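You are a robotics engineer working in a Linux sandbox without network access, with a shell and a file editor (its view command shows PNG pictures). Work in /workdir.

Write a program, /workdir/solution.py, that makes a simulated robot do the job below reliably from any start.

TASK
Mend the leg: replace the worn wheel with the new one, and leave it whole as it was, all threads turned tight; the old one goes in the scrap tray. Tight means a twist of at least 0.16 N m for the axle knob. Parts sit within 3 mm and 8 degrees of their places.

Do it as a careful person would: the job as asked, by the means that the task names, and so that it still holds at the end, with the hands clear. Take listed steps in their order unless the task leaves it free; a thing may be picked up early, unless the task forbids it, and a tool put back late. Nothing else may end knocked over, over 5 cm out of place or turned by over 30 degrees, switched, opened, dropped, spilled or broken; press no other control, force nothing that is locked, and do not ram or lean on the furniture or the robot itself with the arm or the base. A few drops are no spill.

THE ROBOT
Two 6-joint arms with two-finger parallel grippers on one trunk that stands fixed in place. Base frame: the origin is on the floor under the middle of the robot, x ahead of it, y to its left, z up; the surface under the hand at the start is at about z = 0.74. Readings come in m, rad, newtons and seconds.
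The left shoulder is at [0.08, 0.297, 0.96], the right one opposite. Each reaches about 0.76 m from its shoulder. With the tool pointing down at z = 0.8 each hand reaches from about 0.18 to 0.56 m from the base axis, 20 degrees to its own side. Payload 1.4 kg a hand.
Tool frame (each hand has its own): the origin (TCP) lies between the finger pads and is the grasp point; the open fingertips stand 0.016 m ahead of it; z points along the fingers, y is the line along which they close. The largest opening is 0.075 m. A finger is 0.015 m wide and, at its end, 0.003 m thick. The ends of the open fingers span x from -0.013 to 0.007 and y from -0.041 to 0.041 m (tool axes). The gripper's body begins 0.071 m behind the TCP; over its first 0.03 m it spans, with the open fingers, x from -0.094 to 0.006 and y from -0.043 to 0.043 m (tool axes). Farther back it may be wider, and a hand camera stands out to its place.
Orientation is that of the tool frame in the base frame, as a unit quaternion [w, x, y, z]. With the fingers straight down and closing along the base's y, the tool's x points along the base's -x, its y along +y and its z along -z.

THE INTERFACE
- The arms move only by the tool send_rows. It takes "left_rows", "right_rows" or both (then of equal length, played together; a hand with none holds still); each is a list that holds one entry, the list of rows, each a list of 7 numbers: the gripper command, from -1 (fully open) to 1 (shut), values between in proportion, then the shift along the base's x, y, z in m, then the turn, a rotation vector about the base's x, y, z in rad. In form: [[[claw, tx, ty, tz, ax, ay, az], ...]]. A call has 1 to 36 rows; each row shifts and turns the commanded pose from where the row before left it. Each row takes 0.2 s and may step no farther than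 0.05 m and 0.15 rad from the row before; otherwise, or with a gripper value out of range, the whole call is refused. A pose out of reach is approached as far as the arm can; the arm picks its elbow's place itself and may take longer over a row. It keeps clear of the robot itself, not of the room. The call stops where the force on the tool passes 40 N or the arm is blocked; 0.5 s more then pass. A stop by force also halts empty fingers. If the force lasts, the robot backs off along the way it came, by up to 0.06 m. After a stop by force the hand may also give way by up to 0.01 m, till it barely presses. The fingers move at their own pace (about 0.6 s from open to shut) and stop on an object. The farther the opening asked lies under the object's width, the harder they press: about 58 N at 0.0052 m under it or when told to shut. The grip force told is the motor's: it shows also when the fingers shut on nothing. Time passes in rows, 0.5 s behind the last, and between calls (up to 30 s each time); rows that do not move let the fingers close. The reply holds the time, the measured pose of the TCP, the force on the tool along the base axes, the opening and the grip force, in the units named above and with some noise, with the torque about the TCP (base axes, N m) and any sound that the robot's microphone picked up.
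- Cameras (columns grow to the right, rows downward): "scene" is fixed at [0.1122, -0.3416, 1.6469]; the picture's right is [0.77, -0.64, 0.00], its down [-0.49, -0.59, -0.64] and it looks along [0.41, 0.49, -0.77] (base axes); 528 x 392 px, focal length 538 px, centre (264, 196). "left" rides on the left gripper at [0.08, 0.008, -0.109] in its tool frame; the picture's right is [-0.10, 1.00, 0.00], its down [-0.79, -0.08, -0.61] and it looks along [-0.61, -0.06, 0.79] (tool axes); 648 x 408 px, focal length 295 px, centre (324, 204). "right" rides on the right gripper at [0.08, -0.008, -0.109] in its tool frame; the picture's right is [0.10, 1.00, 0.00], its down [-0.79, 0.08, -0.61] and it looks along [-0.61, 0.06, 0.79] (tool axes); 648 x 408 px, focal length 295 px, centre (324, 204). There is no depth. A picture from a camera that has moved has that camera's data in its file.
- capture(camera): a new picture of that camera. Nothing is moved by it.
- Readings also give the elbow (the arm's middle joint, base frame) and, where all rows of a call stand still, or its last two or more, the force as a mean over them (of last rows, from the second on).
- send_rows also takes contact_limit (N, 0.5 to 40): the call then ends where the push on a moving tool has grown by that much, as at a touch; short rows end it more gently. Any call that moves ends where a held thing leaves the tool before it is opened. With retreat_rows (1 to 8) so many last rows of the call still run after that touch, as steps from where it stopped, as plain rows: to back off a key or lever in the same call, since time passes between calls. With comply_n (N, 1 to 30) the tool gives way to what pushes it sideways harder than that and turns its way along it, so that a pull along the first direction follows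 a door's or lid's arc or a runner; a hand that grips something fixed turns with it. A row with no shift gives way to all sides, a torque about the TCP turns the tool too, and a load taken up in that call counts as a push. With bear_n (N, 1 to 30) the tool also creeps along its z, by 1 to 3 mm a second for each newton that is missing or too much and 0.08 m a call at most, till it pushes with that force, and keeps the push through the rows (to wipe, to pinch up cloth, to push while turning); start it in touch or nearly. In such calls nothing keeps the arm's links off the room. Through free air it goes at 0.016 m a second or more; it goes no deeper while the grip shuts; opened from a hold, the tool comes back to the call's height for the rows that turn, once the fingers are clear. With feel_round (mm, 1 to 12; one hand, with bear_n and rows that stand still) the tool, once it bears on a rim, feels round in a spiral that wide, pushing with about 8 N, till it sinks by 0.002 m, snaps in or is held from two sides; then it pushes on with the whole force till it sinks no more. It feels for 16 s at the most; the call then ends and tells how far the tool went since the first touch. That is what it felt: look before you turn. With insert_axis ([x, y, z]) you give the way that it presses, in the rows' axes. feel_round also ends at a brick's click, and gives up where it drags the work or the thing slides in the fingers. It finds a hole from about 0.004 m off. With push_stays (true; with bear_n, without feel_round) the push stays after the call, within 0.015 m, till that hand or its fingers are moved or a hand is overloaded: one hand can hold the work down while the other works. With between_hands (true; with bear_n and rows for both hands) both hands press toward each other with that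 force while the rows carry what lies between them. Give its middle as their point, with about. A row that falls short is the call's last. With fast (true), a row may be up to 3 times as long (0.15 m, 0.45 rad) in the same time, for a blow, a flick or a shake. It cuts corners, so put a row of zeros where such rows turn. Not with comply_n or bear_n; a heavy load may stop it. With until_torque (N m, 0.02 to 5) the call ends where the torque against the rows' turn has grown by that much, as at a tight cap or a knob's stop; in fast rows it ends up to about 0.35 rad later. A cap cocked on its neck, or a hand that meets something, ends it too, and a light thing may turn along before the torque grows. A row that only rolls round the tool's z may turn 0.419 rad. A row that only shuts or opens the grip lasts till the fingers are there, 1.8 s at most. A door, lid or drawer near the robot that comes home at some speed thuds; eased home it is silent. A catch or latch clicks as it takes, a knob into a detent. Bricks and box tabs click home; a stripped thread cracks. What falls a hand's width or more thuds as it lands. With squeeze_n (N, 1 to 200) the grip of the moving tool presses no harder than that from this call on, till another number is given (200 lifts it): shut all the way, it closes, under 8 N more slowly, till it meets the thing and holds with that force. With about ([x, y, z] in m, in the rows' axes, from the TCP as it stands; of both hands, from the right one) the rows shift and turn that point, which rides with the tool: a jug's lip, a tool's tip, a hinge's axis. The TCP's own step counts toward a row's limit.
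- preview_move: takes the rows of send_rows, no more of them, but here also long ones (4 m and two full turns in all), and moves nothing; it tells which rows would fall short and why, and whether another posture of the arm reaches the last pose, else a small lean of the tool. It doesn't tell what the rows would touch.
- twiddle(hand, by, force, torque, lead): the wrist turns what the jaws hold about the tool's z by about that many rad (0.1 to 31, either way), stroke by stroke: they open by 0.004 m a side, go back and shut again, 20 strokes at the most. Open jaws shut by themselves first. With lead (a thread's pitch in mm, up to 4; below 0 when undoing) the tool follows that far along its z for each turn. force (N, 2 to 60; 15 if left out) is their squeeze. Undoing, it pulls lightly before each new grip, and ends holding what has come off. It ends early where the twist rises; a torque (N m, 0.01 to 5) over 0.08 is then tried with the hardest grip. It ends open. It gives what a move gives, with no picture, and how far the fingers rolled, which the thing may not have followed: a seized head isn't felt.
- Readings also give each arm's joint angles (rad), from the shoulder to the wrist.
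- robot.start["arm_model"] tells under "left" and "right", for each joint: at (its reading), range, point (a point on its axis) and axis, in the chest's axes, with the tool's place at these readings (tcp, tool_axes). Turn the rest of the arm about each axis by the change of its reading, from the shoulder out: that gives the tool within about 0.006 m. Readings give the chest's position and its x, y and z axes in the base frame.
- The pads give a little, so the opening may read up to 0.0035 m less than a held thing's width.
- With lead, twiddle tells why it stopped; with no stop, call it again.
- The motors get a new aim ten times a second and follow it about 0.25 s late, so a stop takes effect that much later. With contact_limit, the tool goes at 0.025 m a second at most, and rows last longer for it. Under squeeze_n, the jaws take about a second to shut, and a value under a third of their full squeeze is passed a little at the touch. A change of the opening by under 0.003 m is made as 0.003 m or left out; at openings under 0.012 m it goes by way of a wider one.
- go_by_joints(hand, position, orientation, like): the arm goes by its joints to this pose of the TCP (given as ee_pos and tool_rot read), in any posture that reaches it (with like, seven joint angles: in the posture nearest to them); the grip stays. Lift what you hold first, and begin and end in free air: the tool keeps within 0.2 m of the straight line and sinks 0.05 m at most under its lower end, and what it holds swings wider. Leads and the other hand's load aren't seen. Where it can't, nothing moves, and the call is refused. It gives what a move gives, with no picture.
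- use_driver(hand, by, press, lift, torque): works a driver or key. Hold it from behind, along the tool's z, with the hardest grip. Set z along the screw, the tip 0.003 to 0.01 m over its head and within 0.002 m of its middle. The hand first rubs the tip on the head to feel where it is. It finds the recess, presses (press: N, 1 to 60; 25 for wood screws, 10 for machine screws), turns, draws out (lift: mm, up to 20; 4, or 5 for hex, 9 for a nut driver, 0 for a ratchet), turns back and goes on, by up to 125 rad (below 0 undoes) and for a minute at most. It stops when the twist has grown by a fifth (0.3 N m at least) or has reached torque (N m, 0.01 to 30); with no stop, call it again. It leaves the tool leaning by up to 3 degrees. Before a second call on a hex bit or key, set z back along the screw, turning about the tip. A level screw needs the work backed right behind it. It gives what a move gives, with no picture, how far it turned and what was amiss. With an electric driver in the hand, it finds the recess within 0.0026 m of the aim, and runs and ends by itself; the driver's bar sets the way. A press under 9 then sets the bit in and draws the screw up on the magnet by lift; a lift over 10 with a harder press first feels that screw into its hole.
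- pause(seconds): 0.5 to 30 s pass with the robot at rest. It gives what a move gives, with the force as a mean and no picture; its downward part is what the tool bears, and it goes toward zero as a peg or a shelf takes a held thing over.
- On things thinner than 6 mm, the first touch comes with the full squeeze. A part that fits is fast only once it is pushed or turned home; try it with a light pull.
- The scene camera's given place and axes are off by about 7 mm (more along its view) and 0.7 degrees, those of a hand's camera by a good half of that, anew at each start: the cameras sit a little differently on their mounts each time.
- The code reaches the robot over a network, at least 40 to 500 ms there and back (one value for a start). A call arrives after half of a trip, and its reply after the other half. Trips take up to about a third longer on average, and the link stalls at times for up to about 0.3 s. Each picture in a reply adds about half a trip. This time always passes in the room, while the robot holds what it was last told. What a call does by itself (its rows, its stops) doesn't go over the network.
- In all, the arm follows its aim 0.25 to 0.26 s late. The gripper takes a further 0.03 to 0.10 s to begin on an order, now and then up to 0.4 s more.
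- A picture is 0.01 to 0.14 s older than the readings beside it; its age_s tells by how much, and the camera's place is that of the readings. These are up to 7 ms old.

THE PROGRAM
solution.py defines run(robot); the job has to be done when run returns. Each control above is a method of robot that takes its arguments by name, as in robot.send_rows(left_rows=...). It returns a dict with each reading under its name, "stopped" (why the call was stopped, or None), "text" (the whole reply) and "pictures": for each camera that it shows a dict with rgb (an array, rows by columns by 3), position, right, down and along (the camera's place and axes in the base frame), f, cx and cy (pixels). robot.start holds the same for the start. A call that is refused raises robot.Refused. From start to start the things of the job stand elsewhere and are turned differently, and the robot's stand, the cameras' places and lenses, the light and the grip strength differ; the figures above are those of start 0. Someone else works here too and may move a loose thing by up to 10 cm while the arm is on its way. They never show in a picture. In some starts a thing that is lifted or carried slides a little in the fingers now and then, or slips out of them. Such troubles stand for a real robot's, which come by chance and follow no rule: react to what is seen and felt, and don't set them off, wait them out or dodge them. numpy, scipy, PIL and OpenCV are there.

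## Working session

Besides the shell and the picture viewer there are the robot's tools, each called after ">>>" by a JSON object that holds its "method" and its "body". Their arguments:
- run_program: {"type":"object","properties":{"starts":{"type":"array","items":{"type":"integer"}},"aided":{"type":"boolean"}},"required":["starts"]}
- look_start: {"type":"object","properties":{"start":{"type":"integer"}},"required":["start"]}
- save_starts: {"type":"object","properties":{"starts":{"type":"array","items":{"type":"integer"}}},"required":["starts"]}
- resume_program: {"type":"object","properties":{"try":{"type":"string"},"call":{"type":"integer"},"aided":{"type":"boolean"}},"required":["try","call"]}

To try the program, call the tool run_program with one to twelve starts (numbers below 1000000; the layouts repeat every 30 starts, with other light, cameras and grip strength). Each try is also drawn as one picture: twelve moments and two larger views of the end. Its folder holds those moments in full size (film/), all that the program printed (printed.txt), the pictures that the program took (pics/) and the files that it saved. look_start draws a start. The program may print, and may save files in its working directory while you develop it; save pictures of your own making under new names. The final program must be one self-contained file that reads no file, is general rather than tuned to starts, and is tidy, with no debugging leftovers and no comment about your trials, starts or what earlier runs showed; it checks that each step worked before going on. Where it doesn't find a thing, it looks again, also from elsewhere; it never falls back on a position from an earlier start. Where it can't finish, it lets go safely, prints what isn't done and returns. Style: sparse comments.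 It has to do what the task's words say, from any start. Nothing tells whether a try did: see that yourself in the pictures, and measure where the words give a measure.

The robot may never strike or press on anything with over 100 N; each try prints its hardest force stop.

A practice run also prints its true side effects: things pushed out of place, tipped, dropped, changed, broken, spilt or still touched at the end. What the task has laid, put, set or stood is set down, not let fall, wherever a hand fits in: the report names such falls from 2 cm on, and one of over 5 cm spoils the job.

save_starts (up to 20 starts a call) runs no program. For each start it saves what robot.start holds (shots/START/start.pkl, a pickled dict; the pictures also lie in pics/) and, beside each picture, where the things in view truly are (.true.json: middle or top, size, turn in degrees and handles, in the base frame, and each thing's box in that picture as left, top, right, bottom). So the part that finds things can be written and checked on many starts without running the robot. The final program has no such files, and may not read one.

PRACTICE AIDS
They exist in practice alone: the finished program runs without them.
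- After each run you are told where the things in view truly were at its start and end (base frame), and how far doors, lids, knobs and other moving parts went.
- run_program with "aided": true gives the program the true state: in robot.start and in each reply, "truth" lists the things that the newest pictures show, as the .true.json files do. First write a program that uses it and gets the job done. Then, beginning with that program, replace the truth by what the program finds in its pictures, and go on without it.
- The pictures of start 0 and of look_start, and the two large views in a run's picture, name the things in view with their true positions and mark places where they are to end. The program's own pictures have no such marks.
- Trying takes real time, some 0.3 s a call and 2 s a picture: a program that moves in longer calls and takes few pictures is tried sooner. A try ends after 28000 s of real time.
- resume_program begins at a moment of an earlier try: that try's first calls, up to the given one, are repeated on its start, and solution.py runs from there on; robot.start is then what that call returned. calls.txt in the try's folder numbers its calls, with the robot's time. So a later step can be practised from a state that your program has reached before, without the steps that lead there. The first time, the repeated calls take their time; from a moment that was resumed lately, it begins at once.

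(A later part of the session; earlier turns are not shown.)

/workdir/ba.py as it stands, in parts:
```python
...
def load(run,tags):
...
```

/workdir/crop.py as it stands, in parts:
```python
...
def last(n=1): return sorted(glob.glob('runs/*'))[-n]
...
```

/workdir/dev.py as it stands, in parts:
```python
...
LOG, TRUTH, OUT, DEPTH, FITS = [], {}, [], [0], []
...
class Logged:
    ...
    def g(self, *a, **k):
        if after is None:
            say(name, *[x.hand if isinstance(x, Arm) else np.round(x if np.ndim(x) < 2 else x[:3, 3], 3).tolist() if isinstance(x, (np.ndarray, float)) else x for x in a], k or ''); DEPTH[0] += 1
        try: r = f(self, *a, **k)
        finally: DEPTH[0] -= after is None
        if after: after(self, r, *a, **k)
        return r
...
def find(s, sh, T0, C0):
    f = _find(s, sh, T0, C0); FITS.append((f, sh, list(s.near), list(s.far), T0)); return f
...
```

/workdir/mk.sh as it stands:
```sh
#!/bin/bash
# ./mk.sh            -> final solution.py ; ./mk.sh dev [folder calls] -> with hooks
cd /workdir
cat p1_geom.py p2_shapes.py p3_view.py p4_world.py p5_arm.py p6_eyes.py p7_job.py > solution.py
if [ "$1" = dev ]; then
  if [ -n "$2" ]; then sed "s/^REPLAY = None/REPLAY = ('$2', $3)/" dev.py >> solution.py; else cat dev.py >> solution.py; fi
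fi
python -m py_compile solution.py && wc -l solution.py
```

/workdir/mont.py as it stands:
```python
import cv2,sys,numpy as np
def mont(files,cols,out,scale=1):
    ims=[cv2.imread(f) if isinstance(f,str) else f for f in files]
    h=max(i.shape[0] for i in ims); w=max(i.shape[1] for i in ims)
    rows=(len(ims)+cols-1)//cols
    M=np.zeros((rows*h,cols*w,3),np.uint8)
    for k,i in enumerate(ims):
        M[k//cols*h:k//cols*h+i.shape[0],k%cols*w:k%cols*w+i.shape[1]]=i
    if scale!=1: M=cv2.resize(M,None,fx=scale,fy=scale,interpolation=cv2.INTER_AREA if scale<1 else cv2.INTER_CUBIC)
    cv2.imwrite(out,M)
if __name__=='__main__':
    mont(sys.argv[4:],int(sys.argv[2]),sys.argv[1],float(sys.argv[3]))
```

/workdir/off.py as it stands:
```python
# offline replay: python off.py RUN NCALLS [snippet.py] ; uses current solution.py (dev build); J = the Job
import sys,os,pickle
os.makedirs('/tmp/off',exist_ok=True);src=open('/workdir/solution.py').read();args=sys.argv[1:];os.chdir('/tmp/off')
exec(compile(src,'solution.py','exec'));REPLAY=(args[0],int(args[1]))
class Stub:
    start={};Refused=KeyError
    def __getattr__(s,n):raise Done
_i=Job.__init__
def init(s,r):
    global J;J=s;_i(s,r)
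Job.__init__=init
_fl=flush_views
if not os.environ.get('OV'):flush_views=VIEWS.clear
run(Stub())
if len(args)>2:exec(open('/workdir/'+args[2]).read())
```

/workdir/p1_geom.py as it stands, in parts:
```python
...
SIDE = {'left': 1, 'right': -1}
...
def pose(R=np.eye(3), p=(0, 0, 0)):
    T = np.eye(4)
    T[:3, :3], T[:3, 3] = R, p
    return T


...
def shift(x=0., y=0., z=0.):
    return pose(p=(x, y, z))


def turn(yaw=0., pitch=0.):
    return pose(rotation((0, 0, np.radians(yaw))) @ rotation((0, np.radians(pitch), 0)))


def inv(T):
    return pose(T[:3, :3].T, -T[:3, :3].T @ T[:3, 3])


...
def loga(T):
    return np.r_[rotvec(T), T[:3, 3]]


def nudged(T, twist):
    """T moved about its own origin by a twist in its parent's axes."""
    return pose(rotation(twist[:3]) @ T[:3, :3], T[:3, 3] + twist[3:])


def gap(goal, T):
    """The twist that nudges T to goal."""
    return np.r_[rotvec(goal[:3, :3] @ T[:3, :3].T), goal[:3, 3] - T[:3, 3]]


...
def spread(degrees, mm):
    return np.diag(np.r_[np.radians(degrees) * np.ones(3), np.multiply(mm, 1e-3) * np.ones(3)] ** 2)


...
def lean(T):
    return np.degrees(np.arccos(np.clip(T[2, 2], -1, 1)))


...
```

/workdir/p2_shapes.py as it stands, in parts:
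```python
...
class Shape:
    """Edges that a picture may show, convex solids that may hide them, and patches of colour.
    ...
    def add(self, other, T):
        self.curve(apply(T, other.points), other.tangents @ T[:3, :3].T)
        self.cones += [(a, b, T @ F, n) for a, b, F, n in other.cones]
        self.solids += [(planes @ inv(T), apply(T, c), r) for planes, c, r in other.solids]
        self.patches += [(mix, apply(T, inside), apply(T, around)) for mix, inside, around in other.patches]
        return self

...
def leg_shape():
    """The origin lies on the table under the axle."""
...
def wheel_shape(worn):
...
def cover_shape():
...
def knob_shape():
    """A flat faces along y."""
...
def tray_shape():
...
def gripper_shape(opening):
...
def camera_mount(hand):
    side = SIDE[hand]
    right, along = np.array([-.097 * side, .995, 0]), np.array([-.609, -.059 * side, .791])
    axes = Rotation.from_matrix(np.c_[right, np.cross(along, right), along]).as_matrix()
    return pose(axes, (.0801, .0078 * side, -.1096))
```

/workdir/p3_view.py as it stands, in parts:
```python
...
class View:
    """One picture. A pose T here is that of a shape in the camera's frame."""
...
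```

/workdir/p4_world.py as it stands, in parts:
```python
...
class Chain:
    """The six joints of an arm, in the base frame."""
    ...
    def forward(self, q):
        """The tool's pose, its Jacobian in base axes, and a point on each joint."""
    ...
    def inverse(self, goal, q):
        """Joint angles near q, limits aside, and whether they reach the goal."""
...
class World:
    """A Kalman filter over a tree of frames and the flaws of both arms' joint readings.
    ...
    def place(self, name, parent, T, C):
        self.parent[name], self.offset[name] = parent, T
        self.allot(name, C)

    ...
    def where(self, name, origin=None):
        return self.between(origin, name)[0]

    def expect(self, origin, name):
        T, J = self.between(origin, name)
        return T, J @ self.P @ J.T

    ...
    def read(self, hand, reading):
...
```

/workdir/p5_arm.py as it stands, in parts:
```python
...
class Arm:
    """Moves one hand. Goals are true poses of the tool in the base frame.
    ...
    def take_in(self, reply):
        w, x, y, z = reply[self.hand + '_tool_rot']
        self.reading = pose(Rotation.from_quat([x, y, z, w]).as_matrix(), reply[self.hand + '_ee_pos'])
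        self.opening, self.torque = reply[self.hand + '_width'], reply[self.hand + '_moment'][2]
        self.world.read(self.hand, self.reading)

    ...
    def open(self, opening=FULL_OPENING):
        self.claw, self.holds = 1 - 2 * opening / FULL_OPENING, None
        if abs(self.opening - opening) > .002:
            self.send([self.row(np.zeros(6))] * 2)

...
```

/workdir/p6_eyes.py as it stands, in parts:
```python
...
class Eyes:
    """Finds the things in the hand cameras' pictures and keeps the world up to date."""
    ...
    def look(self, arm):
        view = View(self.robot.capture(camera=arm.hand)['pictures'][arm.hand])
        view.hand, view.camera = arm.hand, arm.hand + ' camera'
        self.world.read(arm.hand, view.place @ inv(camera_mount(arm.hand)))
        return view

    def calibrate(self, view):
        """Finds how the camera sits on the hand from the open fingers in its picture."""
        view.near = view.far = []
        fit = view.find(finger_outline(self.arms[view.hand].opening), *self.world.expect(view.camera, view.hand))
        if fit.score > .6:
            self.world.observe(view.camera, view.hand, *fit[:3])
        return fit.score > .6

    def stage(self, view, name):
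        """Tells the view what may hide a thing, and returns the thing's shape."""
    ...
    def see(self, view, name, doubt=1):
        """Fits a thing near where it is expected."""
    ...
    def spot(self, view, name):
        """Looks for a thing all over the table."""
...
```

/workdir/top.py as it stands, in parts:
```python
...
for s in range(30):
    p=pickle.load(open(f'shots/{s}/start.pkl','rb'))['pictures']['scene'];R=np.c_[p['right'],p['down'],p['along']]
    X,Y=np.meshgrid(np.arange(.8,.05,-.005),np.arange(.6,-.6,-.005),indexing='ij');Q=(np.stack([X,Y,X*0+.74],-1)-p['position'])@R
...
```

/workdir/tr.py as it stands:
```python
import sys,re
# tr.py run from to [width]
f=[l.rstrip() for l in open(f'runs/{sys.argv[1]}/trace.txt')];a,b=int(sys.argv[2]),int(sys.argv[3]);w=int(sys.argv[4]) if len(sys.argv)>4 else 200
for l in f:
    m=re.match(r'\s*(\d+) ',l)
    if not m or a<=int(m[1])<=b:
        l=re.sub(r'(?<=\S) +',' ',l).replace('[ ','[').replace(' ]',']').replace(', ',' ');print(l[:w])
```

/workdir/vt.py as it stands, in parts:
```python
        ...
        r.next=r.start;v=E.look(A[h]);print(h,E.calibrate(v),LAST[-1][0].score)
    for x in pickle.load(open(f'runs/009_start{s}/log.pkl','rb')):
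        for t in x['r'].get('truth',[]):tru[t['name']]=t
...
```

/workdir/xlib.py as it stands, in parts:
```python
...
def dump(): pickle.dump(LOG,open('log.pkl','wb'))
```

```bash
cd /workdir; python - <<'EOF'
import pickle,numpy as np,cv2
from mont import mont
d=pickle.load(open('runs/014_start12/log.pkl','rb'))['log']
for i in (15,16,17,18):
    n,k,r=d[i]
    if n=='capture':p=r['pictures']['left'];print(i,{a:b for a,b in p.items() if a!='rgb'})
    else:print(i,r['left_joint angles'],r['left_ee_pos'],r['left_tool_rot'])
mont([np.asarray(d[i][2]['pictures'][h]['rgb'])[:,:,::-1].copy() for i,h in((5,'left'),(6,'right'))]+[cv2.resize(cv2.imread(f'runs/014_start12/o0{i}.jpg'),None,fx=.5,fy=.5,interpolation=cv2.INTER_AREA) for i in(17,19)],2,'v/a.png',1)
EOF
python tr.py 014_start9 396 420 200 | head -50
```

```text
15 [0.515, 1.004, 0.0, 0.567, 1.436, 1.239, -0.988] [0.4824, 0.0386, 0.9177] [0.103, 0.68, 0.711, -0.145]
16 {'position': array([0.4912, 0.1525, 0.9904]), 'right': array([ 0.9975, -0.0586, -0.0387]), 'down': array([ 0.0017, -0.5304,  0.8477]), 'along': array([-0.0703, -0.8457, -0.5291]), 'f': 294.9, 'cx': 324.0, 'cy': 204.0, 'age_s': 0.018}
17 [0.499, 1.1, 0.0, 0.426, 1.555, 1.234, -1.014] [0.4798, 0.049, 0.9061] [0.071, 0.68, 0.713, -0.155]
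18 {'position': array([0.4941, 0.1603, 0.9805]), 'right': array([ 0.9928, -0.0651, -0.1   ]), 'down': array([ 0.0472, -0.5559,  0.8298]), 'along': array([-0.1096, -0.8287, -0.5489]), 'f': 294.9, 'cx': 324.0, 'cy': 204.0, 'age_s': 0.044}
396 see r cover 0.75/93 innov [0.3 -0.8 0.2] [0. 0. -2.2] | in leg [-72.6 -126.8 -0.2] lean 0.1 yaw 16.7 | true [285. -140. 740.] tilt 0 yaw -54.0 est [278.1 -137.4 741.1] -52.7
397 r t521 n2 at [278.9 -138.2 792.] az36.6 lag [2.1 -0.3 3.1] [0.1 -0. -0.1] f [0.2 -0.2 0.8] [-0.01 0.0 -0.01] w60.1
398 see r cover 0.69/85 innov [0.4 0.2 0.1] [-0. 0. -1.5] | in leg [-72.5 -126.9 -0.1] lean 0.1 yaw 16.5 | true [285. -140. 740.] tilt 0 yaw -54.0 est [278.1 -137.5 741.2] -52.8
399 r t523 n1 at [280. -136.1 767.1] az36.7 lag [2.9 2.3 8.2] [0.4 -0.4 0.] f [-2.8 -0.1 5.3] [-0.1 -0.71 0.03] w59.8 {'contact_limit': 9}
400 see r cover 0.68/83 innov [0.8 -0.2 -0.4] [-0.1 -0. 0.9] | in leg [-72.3 -126.7 -0.1] lean 0.1 yaw 16.8 | true [285. -140. 740.] tilt 0 yaw -54.0 est [278.3 -137.7 741.1] -52.6
401 r t525 n1 at [283.9 -130.9 764.9] az37.2 lag [6.7 7.7 6.3] [1.4 -1.9 0.6] f [-4.9 1.1 8.9] [-0.13 -1.06 0.1] w59.5
402 r t526 n1 at [285.5 -129.7 764.] az37.3 lag [8.2 8.8 5.4] [1.1 -2.2 0.7] f [-7.3 3.2 13.5] [-0.2 -1.69 0.15] w59.2
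403 r t527 n1 at [285.2 -129.8 763.8] az37.9 lag [8.2 8.4 5.2] [1.2 -1.9 1.2] f [-9.3 3.1 16.4] [-0.15 -1.82 0.13] w59.2
404 r t528 n1 at [284.8 -130.1 763.5] az37.8 lag [7.7 8.2 4.8] [1.3 -1.7 1.1] f [-9.6 3.7 19.9] [-0.2 -2.29 0.15] w59.2
404 clasp right cover
405 >> ['stops so far: 1 the hardest at 45 N' 'stopped in row 1 (right hand): the force on the tool passed its limit at 45 N (the readings are from after the stop); the commanded pose is now the measu
405 r t529 n3 at [284.3 -128.7 758.6] az38.5 lag [0. 0. 0.] [0. 0. 0.] f [1.6 1.2 1.1] [-0.05 -0.06 0.04] w46.2 STOP {'squeeze_n': 30}
405 approach right cover 0.0
406 >> ['stops so far: 1 the hardest at 45 N']
406 r t530 n2 at [280.5 -125.4 758.8] az39.3 lag [-4.4 4. 0.2] [0.6 0.9 0.9] f [-1.3 1.9 1.0] [-0.14 -0.26 0.21] w59.8
407 >> ['stops so far: 1 the hardest at 45 N']
407 r t531 n3 at [272.1 -140.4 826.4] az36.4 lag [-4.7 -2.5 -2.7] [-0.6 0.8 -0.5] f [-0.6 -0.3 -0.6] [0.03 -0.02 0.03] w60.5
408 see r cover 0.69/83 innov [-0.6 0.2 0.4] [0. 0. -5.2] | in leg [-72.4 -126.6 -0.1] lean 0.1 yaw 17.1 | true [285. -140. 740.] tilt 0 yaw -54.0 est [278.3 -137.5 741.2] -52.3
409 >> ['stops so far: 1 the hardest at 45 N']
409 r t533 n2 at [275.8 -139.3 789.8] az36.1 lag [-1.5 -1. 0.7] [-0.3 0.5 -0.6] f [-0.5 -0.3 1.0] [0.01 0.03 0.0] w60.5
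410 see r cover 0.70/84 innov [0.1 -0.1 -0.] [-0. -0. 0.1] | in leg [-72.4 -126.6 -0.1] lean 0.1 yaw 17.0 | true [285. -140. 740.] tilt 0 yaw -54.0 est [278.3 -137.5 741.2] -52.4
411 >> ['stops so far: 1 the hardest at 45 N' "stopped in row 1 (right hand): the force on the tool changed by as much as was asked; the commanded pose now lies on the row's line as far along as the t
411 r t536 n1 at [275.9 -139.6 770.] az36.1 lag [0. 0. 0.] [0. 0. 0.] f [0.4 0.0 -0.4] [-0.03 -0.08 0.01] w60.1 STOP {'contact_limit': 9}
412 >> ['stops so far: 1 the hardest at 45 N']
412 r t537 n1 at [277. -140.3 786.4] az36.3 lag [-0.3 -2. -2.7] [-0.7 0.6 -0.3] f [1.2 1.6 -1.1] [-0.02 -0.04 0.01] w60.5
413 see r cover 0.71/89 innov [-0.1 0.2 0.] [-0.1 -0. -0.] | in leg [-72.4 -126.5 -0.1] lean 0.1 yaw 17.1 | true [285. -140. 740.] tilt 0 yaw -54.0 est [278.3 -137.5 741.2] -52.3
414 >> ['stops so far: 1 the hardest at 45 N' "stopped in row 1 (right hand): the force on the tool changed by as much as was asked; the commanded pose now lies on the row's line as far along as the t
414 r t539 n1 at [279.9 -136.8 770.] az36.4 lag [0. 0. 0.] [0. 0. 0.] f [-0.3 -0.1 1.0] [-0.03 0.0 0.04] w60.5 STOP {'contact_limit': 9}
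415 >> ['stops so far: 1 the hardest at 45 N']
415 r t540 n1 at [276.1 -139. 786.] az36.9 lag [-1.1 -1. -3.] [-0.2 0.5 0.1] f [2.5 0.3 -1.4] [0.02 -0.03 0.03] w60.5
416 see r cover 0.71/86 innov [0.4 -0.1 0.1] [-0.1 -0. -0.1] | in leg [-72.4 -126.5 -0.1] lean 0.1 yaw 17.0 | true [285. -140. 740.] tilt 0 yaw -54.0 est [278.3 -137.5 741.2] -52.4
417 >> ['stops so far: 1 the hardest at 45 N' "stopped in row 1 (right hand): the force on the tool changed by as much as was asked; the commanded pose now lies on the row's line as far along as the t
417 r t543 n1 at [276.8 -136.7 767.9] az37.1 lag [0. 0. 0.] [0. 0. 0.] f [-0.7 -0.8 1.0] [0.02 -0.06 0.08] w60.1 STOP {'contact_limit': 9}
418 >> ['stops so far: 1 the hardest at 45 N']
418 r t544 n1 at [277.1 -139.9 787.8] az36.7 lag [0.2 -2.2 -1.4] [-0.6 0.5 -0.1] f [0.0 0.9 -0.8] [0.04 -0.01 0.01] w60.5
419 see r cover 0.69/84 innov [0.1 0. 0.] [-0. -0. 0.] | in leg [-72.4 -126.5 -0.1] lean 0.0 yaw 17.0 | true [285. -140. 740.] tilt 0 yaw -54.0 est [278.4 -137.5 741.2] -52.4
420 >> ['stops so far: 1 the hardest at 45 N' "stopped in row 1 (right hand): the force on the tool changed by as much as was asked; the commanded pose now lies on the row's line as far along as the t
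420 r t546 n1 at [277.9 -137. 769.8] az36.7 lag [0. 0. 0.] [0. 0. 0.] f [0.4 2.3 -0.3] [-0.05 -0.09 0.07] w60.1 STOP {'contact_limit': 9}
```

View /workdir/v/a.png

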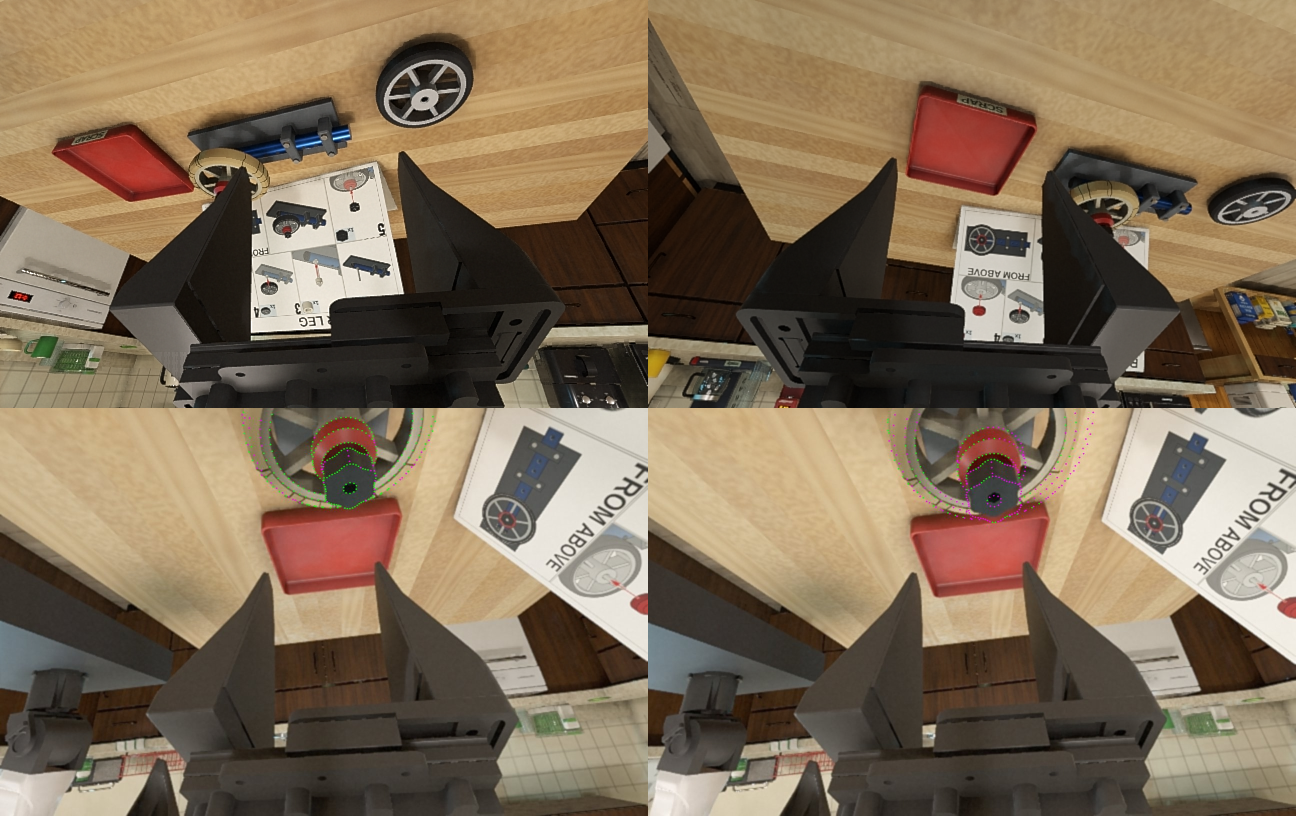

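```bash
cd /workdir; cat > kc.py <<'EOF'
for f in ('p1_geom','p2_shapes','p3_view','p4_world'):exec(open(f+'.py').read())
import pickle
np.set_printoptions(suppress=True,linewidth=200,precision=2)
for s in (12,9,0):
    d=pickle.load(open(f'runs/014_start{s}/log.pkl','rb'));W=World(d['start']);E=[]
    for i,(n,k,r) in enumerate(d['log']):
        if n!='send_rows':continue
        h='left' if 'left_rows' in k else 'right';w,x,y,z=r[h+'_tool_rot'];T=pose(Rotation.from_quat([x,y,z,w]).as_matrix(),r[h+'_ee_pos'])
        q=np.array(r[h+'_joint angles'])[Chain.JOINTS];g=gap(T,W.chain[h].forward(q)[0]);W.read(h,T);dq=np.degrees(W.joints[h]-q);E.append(np.r_[np.degrees(g[:3]),1e3*g[3:],np.abs(dq).max()])
        if s==12 and i in(15,17) or s==9 and i in (398,403):print(s,i,'fk miss',np.degrees(g[:3]),1e3*g[3:],'ik-q',dq,'q',np.degrees(q),'tilt',180-lean(T))
    E=np.abs(E);print(s,'max',E.max(0),'mean',E.mean(0))
print(np.degrees(W.chain['right'].limits.T))
EOF
python kc.py; grep -n -A3 "plan\|free_spot" runs/014_start9/trace.txt | grep -E "plan|take|preview|>>" | cut -c1-330; python tr.py 014_start9 125 175 150 | grep -E "sink|let_go|see r (knob|cover)" | head
```

```text
12 15 fk miss [-0.03  0.02 -0.04] [ 0.11 -0.06  0.18] ik-q [-0.01  0.15 -0.32  0.19 -0.04 -0.05] q [ 29.51  57.52  32.49  82.28  70.99 -56.61] tilt 20.494822255492977
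12 17 fk miss [-0.01  0.08 -0.02] [ 0.1   0.19 -0.37] ik-q [-0.04  0.25 -0.39  0.24 -0.05 -0.06] q [ 28.59  63.03  24.41  89.09  70.7  -58.1 ] tilt 19.633969191879203
12 max [0.11 0.22 0.12 0.51 0.43 0.72 0.78] mean [0.04 0.06 0.05 0.17 0.19 0.21 0.16]
9 398 fk miss [ 0.01 -0.   -0.14] [ 0.01  0.08 -0.27] ik-q [ 0.    0.06  0.01 -0.07  0.02  0.14] q [ 36.73  22.   131.61  15.99  90.13   2.01] tilt 10.413096263162714
9 403 fk miss [ 0.08 -0.16 -0.05] [0.68 0.26 0.46] ik-q [-0.02 -0.09 -0.01 -0.08  0.04  0.03] q [ 37.01  22.92 131.72  13.52  90.01   1.38] tilt 12.015866540575615
9 max [0.17 0.27 0.21 0.83 0.66 1.01 0.61] mean [0.05 0.05 0.05 0.22 0.23 0.29 0.13]
0 max [0.25 0.2  0.21 0.71 0.99 0.98 0.73] mean [0.05 0.06 0.05 0.2  0.25 0.26 0.14]
[[-148.  -88.    2.  -88.    2. -118.]
 [ 173.  118.  175.   88.  178.  118.]]
32: 10  plan knob 
34- 10  take right knob 
232-125      >> right hand would fall short: row 2 (row 2: the arm would meet the robot's body; short by 0.016 m and 0.0 rad; no clear posture reaches the last pose from here; it does with the tool turned by [-0.209, 0.157, -0.035] rad about the base axes)
252:142  plan cover 
254-142  take right cover 
295:171  plan worn wheel [0.48, -0.363, 0.741] 
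297-171  take right worn wheel 
337:199  plan new wheel [0.424, -0.161, 0.798] 
630:390  plan cover [0.422, -0.161, 0.838] 
130 see r knob 0.79/83 innov [-1.8 -0.2 -0.8] [0.3 0.4 -0.1] | in leg [67.6 -157.9 46.4] lean 0.5 yaw 13.4 inhand [1.3 -0. 22.5] | true [305. -279. 78
131 sink [0.298 -0.28 0.751]
139 see r knob 0.62/65 innov [-0.5 -0.5 0.7] [0.3 0.5 -0.1] | in leg [68.2 -157. -0.4] lean 0.8 yaw 13.2 inhand [1.4 0. 22.2] | true [306. -279. 740.]
139 let_go right knob
142 see r knob 0.73/71 innov [-0. -0.2 0.7] [0. -0. 0.1] | in leg [68.2 -157.2 0.1] lean 0.0 yaw 13.3 | true [306. -279. 740.] tilt 0 yaw -56.0 est [3
146 see r cover 0.74/87 innov [-0.1 0. -0.] [0.1 -0.1 -0.2] | in leg [-0. -0. 97.] lean 0.0 yaw -0.0 | true [429. -160. 836.] tilt 0 yaw -69.0 est [42
148 see r cover 0.72/79 innov [-0.1 0. 0.2] [0.3 0. -0.1] | in leg [-0. -0. 97.] lean 0.0 yaw 0.1 | true [429. -160. 836.] tilt 0 yaw -69.0 est [424.5
150 see r cover 0.72/77 innov [0. 0. 0.1] [0.3 0.1 -0.1] | in leg [0. -0. 97.1] lean 0.1 yaw 0.1 | true [429. -160. 836.] tilt 0 yaw -69.0 est [424.5 
159 see r cover 0.73/75 innov [-0.6 -0. -1.5] [-0.1 -0.6 0.] | in leg [-75.6 -128.2 44.4] lean 0.4 yaw 15.2 inhand [2. -0. 17.9] | true [283. -138. 78
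160 sink [0.28 -0.14 0.747]
```

```bash
cd /workdir; cat > sn.py <<'EOF'
W=J.world;np.set_printoptions(precision=2)
print('flaws',np.degrees(W.flaws['left']),'sd',np.degrees(np.sqrt(np.diag(W.P)[W.slot['left arm']])))
v1=View(LOG[16][2]['pictures']['left']);v1.hand,v1.camera='left','left camera'
d=pickle.load(open('/workdir/runs/014_start12/log.pkl','rb'))['log']
sh=J.eyes.stage(v1,'leg');T1,C=W.expect('left camera','leg');f1=v1.find(sh,T1,C);print('pic17',f1.score,1e3*loga(inv(T1)@f1.T))
A1=W.where('left')
J.arms['left'].take_in(d[17][2]);A2=W.where('left');print('pred move',1e3*gap(A2,A1))
v=View(d[18][2]['pictures']['left']);v.hand,v.camera='left','left camera';W.read('left',v.place@inv(camera_mount('left')));print('pred move',1e3*gap(W.where('left'),A1))
sh=J.eyes.stage(v,'leg');T2,C=W.expect('left camera','leg');print('sd',1e3*np.sqrt(np.diag(C)))
f2=v.find(sh,T1,spread(2,10));print('pic19',f2.score,'vs pred',1e3*loga(inv(T2)@f2.T),'vs pic17',1e3*loga(inv(T1)@f2.T))
print('true cam move',1e3*gap(W.where('leg')@inv(f2.T),W.where('leg')@inv(T1)))
print('read cam move',1e3*gap(v.place,v1.place))
print(W.where('left camera')[:3,3],(W.where('leg')@inv(f2.T))[:3,3])
EOF
python off.py 014_start12 17 sn.py
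```

```text
calls 17 pics 9 misses 7
flaws [-0.88 -3.03  3.79 -6.97 -3.72 -2.78 -0.17  0.1   0.06  0.1  -0.1 ] sd [ 0.43  0.99  1.18  0.7   0.31  0.57  0.05  0.15  0.2   0.2   0.03]
pic17 0.6895225496088806 [-4.58  2.45 -0.8  -0.29 -0.5   0.03]
pred move [ 28.84  51.12 -10.6   -0.66   7.53 -10.19]
pred move [ 31.28  57.54 -11.08  -1.43   8.07 -13.48]
sd [  4.92   5.6   84.33   1.14   0.9    0.81]
pic19 0.7221268765650908 vs pred [-67.21  34.97 -11.13  -9.85 -16.88 -12.23] vs pic17 [-9.21  4.56  0.    4.19 -3.5   2.22]
true cam move [-4.71 -9.14 -0.01  1.13  5.39 -2.96]
read cam move [30.12 59.71 -8.55  2.9   7.8  -9.9 ]
[ 0.51  0.15  1.  ] [ 0.51  0.15  1.  ]
```

```bash
cd /workdir; cat > vt2.py <<'EOF'
for f in ('p1_geom','p2_shapes','p3_view','p4_world','p5_arm','p6_eyes'):exec(open(f+'.py').read())
import pickle,json,time,sys
np.set_printoptions(suppress=True,linewidth=200,precision=1)
class R:
    def capture(s,camera):return s.next
for s in map(int,sys.argv[1:]):
    r=R();r.start=pickle.load(open(f'shots/{s}/start.pkl','rb'));W=World(r.start);A={h:Arm(r,W,h) for h in SIDE};E=Eyes(r,W,A)
    for h in SIDE:
        r.next=r.start;v=E.look(A[h]);E.calibrate(v)
    for x in pickle.load(open(f'runs/009_start{s}/log.pkl','rb')):
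        if x['kind']=='move':A[x['h']].take_in(x['r']);continue
        if x['kind']!='pic' or x['tag'] not in('leg','home'):continue
        r.next=x['r'];h=x['h'];v=E.look(A[h]);b=W.where(h,'leg');q=np.degrees(W.joints[h])
        if 'leg' not in E.known:E.spot(v,'leg');continue
        if q[3]>74 or q[2]<35:
            f=v.find(E.stage(v,'leg'),W.expect(v.camera,'leg')[0],spread(2.5,14));d=gap(W.where('leg')@inv(f.T),W.where(v.camera)) if f.T is not None else np.zeros(6)
            print(s,h,'q',q,'score %.2f'%f.score,'cam off',np.degrees(d[:3]),1e3*d[3:]);continue
        E.see(v,'leg')
    for h in SIDE:print(h,np.degrees(W.flaws[h]))
EOF
python vt2.py 12 9 0
```

```text
12 right q [ 27.8  60.6  34.4  66.8  54.5 -60.8] score 0.69 cam off [-0.1  0.1  0.1] [-0.2 -0.3  0.3]
12 right q [ 41.3  60.3  35.   66.5 125.8  60.7] score 0.70 cam off [ 0.  -0.1 -0. ] [ 0.2 -0.4 -0.9]
left [ 0.3 -1.4  0.6 -4.8 -3.6 -1.5  0.1 -0.1  0.1  0.1 -0.1]
right [-1.3  0.1 -0.6 -0.8  0.5 -0.9  0.   0.1  0.3  0.1 -0.1]
9 left q [ 59.4  72.6  14.7  68.3 132.1  56.1] score 0.65 cam off [ 0.2 -0.  -0. ] [-0.6  3.2 -1.7]
9 left q [ 43.3  68.3  19.9  65.1  49.2 -55. ] score 0.50 cam off [ 4.4  4.3 -2.3] [-11.3  12.6 -26.1]
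left [-0.2  1.2 -1.6  4.   1.5 -0.  -0.   0.2  0.4  0.1 -0.1]
right [ 0.4 -0.7  0.2  1.5 -0.4 -2.5  0.1  0.1  0.1  0.  -0.1]
left [ 0.  -0.8 -0.  -1.  -1.5 -3.5  0.1  0.1  0.2  0.1 -0.1]
right [-0.6  0.4 -0.7  1.  -0.6 -0.8  0.   0.1  0.3  0.2 -0.1]
```

```bash
cd /workdir; cat > vt3.py <<'EOF'
for f in ('p1_geom','p2_shapes','p3_view','p4_world','p5_arm','p6_eyes'):exec(open(f+'.py').read())
import pickle,json,time,sys
np.set_printoptions(suppress=True,linewidth=200,precision=1)
class R:
    def capture(s,camera):return s.next
d=pickle.load(open('runs/014_start12/log.pkl','rb'));r=R();r.start=d['start'];W=World(r.start);A={h:Arm(r,W,h) for h in SIDE};E=Eyes(r,W,A)
W.place('leg','table',shift(.517,.015)@turn(-89),spread(.01,.1));E.known.add('leg');W.flaws['left'][:6]=np.radians([.3,-1.4,.6,-4.8,-3.6,-1.5]);first=True
for i,(n,k,x) in enumerate(d['log']):
    if 'left_rows' in k:A['left'].take_in(x);last=x;rows=k['left_rows'][0]
    if n=='capture' and k['camera']=='left':
        r.next=x;v=E.look(A['left'])
        if first:E.calibrate(v);first=False
        sh=E.stage(v,'leg');f=v.find(sh,W.expect(v.camera,'leg')[0],spread(3,15))
        if f.T is None:continue
        T=W.where('leg')@inv(f.T)@inv(W.offset['left camera']);q=W.chain['left'].inverse(T,W.joints['left'])[0]
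        print(i+1,'%.2f'%f.score,'q',np.degrees(W.joints['left']),'true-read',np.degrees(q-W.joints['left']),'pose',np.degrees(gap(T,v.place@inv(camera_mount('left')))[:3]),1e3*gap(T,v.place@inv(camera_mount('left')))[3:],'age',x['pictures']['left']['age_s'],len(rows),last['left_moment'],last['time_s'],x['taken'] if 'taken' in x else '')
EOF
python vt3.py | cut -c1-230
```

```text
2 0.61 q [ 11.6  -9.7 104.5  70.4  90.2   1.7] true-read [-0.2 -4.9  3.4 -4.4 -3.3 -0.5] pose [-4.1 -5.1 -1.3] [-0.1 -8.6  5.2] age 0.037 3 [0.02, 0.05, 0.03] 1.2 
6 0.61 q [ 11.6  -9.7 104.5  70.4  90.3   1.7] true-read [-0.3 -4.9  3.5 -4.4 -3.5 -0.6] pose [-4.2 -5.1 -1.3] [-0.1 -8.3  5. ] age 0.047 3 [0.02, 0.05, 0.03] 1.2 
9 0.62 q [-4.3  6.5 88.7 74.9 91.8 10.5] true-read [-1.6 -5.2  5.3 -5.8 -3.9 -1.6] pose [-2.9 -6.1 -0.9] [ 0.8 -1.7  2.9] age 0.016 4 [0.01, -0.01, -0.04] 12.6 
13 0.63 q [ 12.7  -6.1 101.2  75.3  93.5   2.8] true-read [-0.2 -4.7  3.4 -4.4 -3.5 -0.3] pose [-4.5 -4.9 -0.9] [-0.1 -9.4  3.4] age 0.045 1 [0.0, 0.01, -0.01] 17.7 
17 0.71 q [ 29.4  57.7  32.5  82.4  70.9 -56.7] true-read [ -0.2  -8.    9.6 -10.7  -3.4  -2. ] pose [-7.3 -7.  -2.3] [ 12.9 -16.3  27.9] age 0.018 10 [-0.02, 0.03, 0.01] 24.2 
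19 0.75 q [ 28.5  63.1  25.1  88.8  70.6 -58.2] true-read [  0.1 -12.6  16.1 -16.2  -3.5  -1.9] pose [ -9.2 -10.2  -2.4] [ 18.5 -21.6  38.6] age 0.044 1 [0.05, -0.01, 0.03] 25.5 
21 0.34 q [ 12.5  -6.5 102.7  75.7  93.5   4. ] true-read [ -3.2 -12.6  19.9 -13.2  -4.9  -4.6] pose [-5.  -4.9 -2.2] [-28.7   6.8 -44.7] age 0.037 10 [-0.04, -0.05, -0.05] 28.6 
26 0.71 q [ 29.4  60.4  30.4  86.1  70.6 -58. ] true-read [ -0.2  -8.1   9.7 -10.8  -3.4  -2. ] pose [-7.6 -7.1 -2.1] [ 14.8 -17.   26.8] age 0.043 10 [0.02, -0.04, -0.01] 39.7 
28 0.45 q [ 28.7  62.6  25.6  89.1  70.6 -58. ] true-read [  0.3   8.4 -25.1   5.6  -4.   -1.6] pose [-8.9 -8.4 -2.3] [ 28.3 -31.   38.8] age 0.026 1 [-0.02, 0.07, 0.0] 41.0 
30 0.43 q [ 12.5  -5.7 100.7  76.9  93.9   4.4] true-read [  5.6 -15.4  24.7 -15.1  -0.2   7.6] pose [-3.2 -5.6  1.8] [-45.8 -15.7 -57.3] age 0.016 10 [-0.03, -0.05, -0.03] 44.1 
34 0.62 q [-3.6 11.7 81.8 83.7 95.3 13.3] true-read [-1.7 -5.   5.7 -6.3 -4.  -1.9] pose [-3.4 -5.9 -0.6] [ 1.7 -1.4 -0.9] age 0.025 4 [0.04, -0.05, 0.01] 53.2 
37 0.71 q [ 29.1  62.7  26.2  88.4  70.4 -58.5] true-read [ -0.1  -8.2   9.8 -11.1  -3.4  -1.9] pose [-7.7 -7.4 -2.1] [ 16.6 -18.5  28.4] age 0.044 11 [0.03, 0.0, 0.02] 60.0 
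39 0.71 q [ 28.2  60.5  27.9  86.7  70.3 -58.4] true-read [  0.  -12.4  17.3 -16.3  -3.6  -1.9] pose [-8.5 -9.2 -2.4] [ 13.4 -18.8  31.4] age 0.037 1 [0.05, 0.04, 0.02] 61.2 
41 0.72 q [ 27.9  65.   22.4  89.9  70.7 -56.3] true-read [ -0.  -16.   25.1 -19.6  -3.5  -2. ] pose [-8.1 -8.4 -2.3] [  7.8 -14.7  25.8] age 0.043 1 [0.0, 0.03, 0.02] 62.5 
43 0.62 q [ 28.1  59.4  30.9  83.8  70.7 -56.6] true-read [ -0.2 -13.1  27.2 -17.8  -3.3  -1.1] pose [-4.7 -2.2 -1.3] [-15.   -0.6 -11.4] age 0.027 1 [-0.05, -0.03, 0.0] 63.7 
45 0.19 q [ 12.4  -7.  102.8  76.2  93.8   4.6] true-read [  1.8  -4.3  11.4 -13.3  -3.7   0.7] pose [-5.1 -5.3 -1.9] [  5.1 -20.4 -34. ] age 0.02 10 [-0.01, -0.02, 0.01] 66.8 
49 0.63 q [-3.8  9.9 84.6 82.4 95.3 13.2] true-read [-1.7 -5.   5.6 -6.3 -4.1 -2. ] pose [-3.5 -6.  -0.6] [ 1.7 -1.8 -1.2] age 0.035 4 [0.02, -0.03, -0.05] 76.0 
52 0.70 q [ 29.4  63.4  26.1  89.   70.5 -59.1] true-read [ -0.2  -9.2  11.  -11.9  -3.4  -2. ] pose [-8.  -7.8 -2. ] [ 17.1 -18.2  30.3] age 0.028 11 [0.0, -0.01, -0.01] 83.1 
54 0.70 q [ 28.5  60.7  27.9  86.3  70.4 -58.2] true-read [  0.  -12.8  18.8 -16.8  -3.5  -1.9] pose [-8.3 -8.6 -2.4] [ 11.  -17.4  27.7] age 0.018 1 [0.0, 0.02, 0.01] 84.4 
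56 0.64 q [ 28.3  62.   26.4  87.2  70.4 -58.5] true-read [ -0.1 -13.5  25.6 -17.4  -3.4  -2.3] pose [-5.7 -4.  -2.5] [-6.5 -6.3  0.9] age 0.041 1 [0.04, 0.0, -0.01] 85.7 
58 0.17 q [ 12.2  -7.5 102.5  76.1  94.1   4.7] true-read [-3.9 -1.1  6.9 -6.7 -6.  -5.1] pose [-5.1  0.  -2.1] [  1.8   2.  -26. ] age 0.044 10 [-0.03, -0.03, -0.06] 88.7 
62 0.69 q [ 29.1  62.7  26.6  87.4  71.  -56.3] true-read [ -0.1  -8.2   9.7 -10.9  -3.4  -2. ] pose [-7.6 -7.3 -2.1] [ 16.4 -18.1  28.6] age 0.019 10 [0.04, 0.0, 0.07] 99.5 
```

```bash
cd /workdir
cat > extra.py <<'EOF'
def run(robot):
    rb=robot.robot;old=pickle.load(open('/workdir/runs/014_start12/log.pkl','rb'))['log'];L=[]
    def cap(tag):L.append((tag,rb.capture(camera='left')))
    def mv(tag,rows):L.append((tag,rb.send_rows(left_rows=[rows])))
    def ps(s):L.append(('pause',rb.pause(seconds=s)))
    row=old[17][1]['left_rows'][0][0];back=[row[0]]+[-x for x in row[1:]];zero=[row[0]]+[0]*6
    cap('a');ps(1);cap('b');ps(3);cap('c');mv('zero',[zero]);cap('d');mv('fwd',[row]);cap('e');ps(2);cap('f');mv('zero',[zero]);cap('g');mv('back',[back]);cap('h');ps(2);cap('i')
    mv('in',[[row[0],-.02,.012,0,0,0,0]]*2);cap('j');ps(2);cap('k')
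    pickle.dump(L,open('exp.pkl','wb'))
EOF
./mk.sh dev
```

```text
1341 solution.py
```

>>> {"method": "resume_program", "body": {"try": "014_start12", "call": 16, "aided": true}}

```text
start 12: the program ran to its end; ended at 43 s after 21 calls; force stops 0; side effects: none; picture: runs/015_start12/film.png
truly, at the start (base frame, m): clamped rollator leg middle [0.516, 0.083, 0.803], turned -89.0 degrees; new wheel middle [0.475, 0.323, 0.76], turned -98.0 degrees; hub cover middle [0.517, 0.015, 0.844], turned -89.0 degrees; axle knob middle [0.517, 0.015, 0.862], turned -89.0 degrees; worn wheel middle [0.517, 0.015, 0.817], turned -89.0 degrees; leg scrap top [0.511, -0.21, 0.744], turned -91.0 degrees; scrap tray middle [0.511, -0.21, 0.754], turned -91.0 degrees
truly, at the end (base frame, m): clamped rollator leg middle [0.516, 0.083, 0.803], turned -89.0 degrees; axle spacer middle [0.517, 0.015, 0.791], turned -89.0 degrees; new wheel middle [0.475, 0.323, 0.76], turned -98.0 degrees; hub cover middle [0.517, 0.015, 0.844], turned -89.0 degrees; axle knob middle [0.517, 0.015, 0.862], turned -89.0 degrees; worn wheel middle [0.517, 0.015, 0.817], turned -89.0 degrees; leg scrap top [0.511, -0.21, 0.744], turned -91.0 degrees; rollator leg leaflet middle [0.747, 0.046, 0.873], turned -83.0 degrees; scrap tray middle [0.511, -0.21, 0.754], turned -91.0 degrees
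calls 0 pics 0 misses 0
```

```bash
cd /workdir; rm extra.py; cat > vt4.py <<'EOF'
for f in ('p1_geom','p2_shapes','p3_view','p4_world','p5_arm','p6_eyes'):exec(open(f+'.py').read())
import pickle
from mont import mont
np.set_printoptions(suppress=True,linewidth=200,precision=1)
L=pickle.load(open('runs/015_start12/exp.pkl','rb'));ims=[]
sh=Shape(360).add(leg_shape(),np.eye(4)).add(wheel_shape(True),shift(z=.057)).add(cover_shape(),shift(z=.097)).add(knob_shape(),shift(z=.112))
leg=shift(.517,.015,.74)@turn(-89);sh.add(tray_shape(),inv(leg)@shift(.511,-.21,.74)@turn(-91));e=np.r_[np.radians([-7.3,-7,-2.3]),.013,-.016,.028]
for tag,r in L:
    if 'left_ee_pos' in r:print('   ',tag,r['time_s'],np.degrees(r['left_joint angles'])[Chain.JOINTS],1e3*np.array(r['left_ee_pos']),r['left_force'],r['left_moment'],1e3*np.array(r['left_elbow']));continue
    v=View(r['pictures']['left']);rd=v.place@inv(camera_mount('left'));v.near=[(gripper_shape(.052),inv(camera_mount('left')))]
    f=max((v.find(sh,inv(nudged(rd,e*k)@camera_mount('left'))@leg,spread(2,10)) for k in(.5,1,1.3)),key=merit);T=leg@inv(f.T)@inv(camera_mount('left'));g=gap(T,rd)
    print(tag,'%.2f'%f.score,'true',1e3*T[:3,3],'tilt %.1f'%(180-lean(T)),'read',1e3*rd[:3,3],'%.1f'%(180-lean(rd)),'err',np.degrees(g[:3]),1e3*g[3:])
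EOF
python vt4.py
```

```text
a 0.59 true [494.3  21.3 947.4] tilt 28.1 read [481.8  39.2 915.6] 20.4 err [-7.7 -7.4 -0.7] [ 12.6 -17.9  31.7]
    pause 25.9 [ 29.5  59.2  31.6  82.4  71.  -56.6] [483.1  38.  907.8] [6.0, -2.8, 0.9] [0.01, 0.02, 0.01] [ 275.1  178.1 1095.2]
b 0.62 true [480.3  28.8 913.5] tilt 25.6 read [483.2  38.3 907.8] 20.3 err [-5.7 -3.9 -0.7] [-3.  -9.5  5.7]
    pause 29.6 [ 29.5  59.1  31.7  82.4  71.  -56.6] [483.   37.9 907.9] [5.1, -3.0, 0.6] [0.04, 0.04, 0.03] [ 274.2  178.  1096. ]
c 0.63 true [480.2  28.8 913.7] tilt 25.7 read [483.2  38.2 907.9] 20.3 err [-5.7 -3.9 -0.7] [-3.1 -9.4  5.8]
    zero 30.5 [ 29.5  59.1  31.7  82.4  71.  -56.6] [483.   37.9 908. ] [5.5, -2.3, 0.4] [0.03, 0.03, -0.01] [ 274.2  178.  1096. ]
d 0.62 true [480.1  28.7 913.7] tilt 25.7 read [483.1  38.2 908.1] 20.3 err [-5.7 -3.9 -0.7] [-3.  -9.4  5.7]
    fwd 31.6 [ 28.7  63.3  23.8  89.5  70.9 -58.1] [479.6  48.5 906.6] [-0.4, -0.3, 0.3] [-0.01, 0.01, 0.02] [ 284.1  176.8 1079.1]
e 0.63 true [484.2  32.7 924.2] tilt 25.5 read [479.5  48.6 904.7] 19.4 err [-7.2 -6.5 -0.8] [  4.7 -15.9  19.5]
    pause 34.3 [ 28.7  62.9  24.4  88.3  70.9 -58.1] [483.2  47.4 907.7] [2.4, -0.6, 0.6] [0.04, 0.02, -0.01] [ 284.  178. 1080.]
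f 0.61 true [473.3  39.4 910.2] tilt 24.8 read [483.   47.3 907.7] 19.7 err [-5.8 -4.1 -0.9] [-9.7 -7.9  2.5]
    zero 35.2 [ 28.7  62.9  24.4  88.3  70.9 -58.1] [483.1  47.4 907.7] [1.2, -1.0, -0.4] [0.0, 0.03, -0.01] [ 284.  178. 1080.]
g 0.62 true [473.2  39.5 910.1] tilt 24.8 read [483.   47.3 907.7] 19.7 err [-5.9 -4.1 -0.9] [-9.8 -7.8  2.4]
    back 36.1 [ 29.5  56.1  33.9  80.2  70.9 -56.8] [487.   35.9 923.5] [-3.5, 1.6, -1.9] [-0.02, -0.02, 0.0] [ 268.  182. 1107.]
h 0.62 true [467.9  36.2 915.7] tilt 26.3 read [486.9  36.2 925.6] 21.6 err [-4.7 -2.2 -0.9] [-19.    0.   -9.9]
    pause 38.8 [ 29.5  56.1  33.7  80.9  70.9 -56.8] [485.2  37.1 924.3] [-5.7, 3.2, -2.0] [-0.02, -0.04, -0.01] [ 268.  182. 1107.]
i 0.62 true [481.3  28.4 931.2] tilt 27.1 read [485.3  37.1 924.4] 21.3 err [-5.8 -4.1 -0.8] [-4.  -8.7  6.8]
    in 39.9 [ 29.3  39.   64.7  66.5  70.8 -57. ] [448.1  59.3 922. ] [0.5, 0.4, 0.0] [-0.02, -0.03, -0.02] [ 222.   208.9 1165. ]
j 0.51 true [423.   54.  905.4] tilt 25.2 read [447.3  59.7 923.6] 21.7 err [-3.6 -0.7  2.7] [-24.3  -5.7 -18.2]
    pause 42.6 [ 29.4  38.5  65.   67.1  70.8 -57. ] [445.1  60.8 923.9] [-4.6, 1.4, -1.8] [0.0, -0.07, -0.01] [ 221.   210.  1166.9]
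k 0.63 true [445.1  48.9 933.6] tilt 27.2 read [445.2  61.  924.3] 21.4 err [-5.8 -4.2 -0.9] [ -0.1 -12.1   9.4]
```

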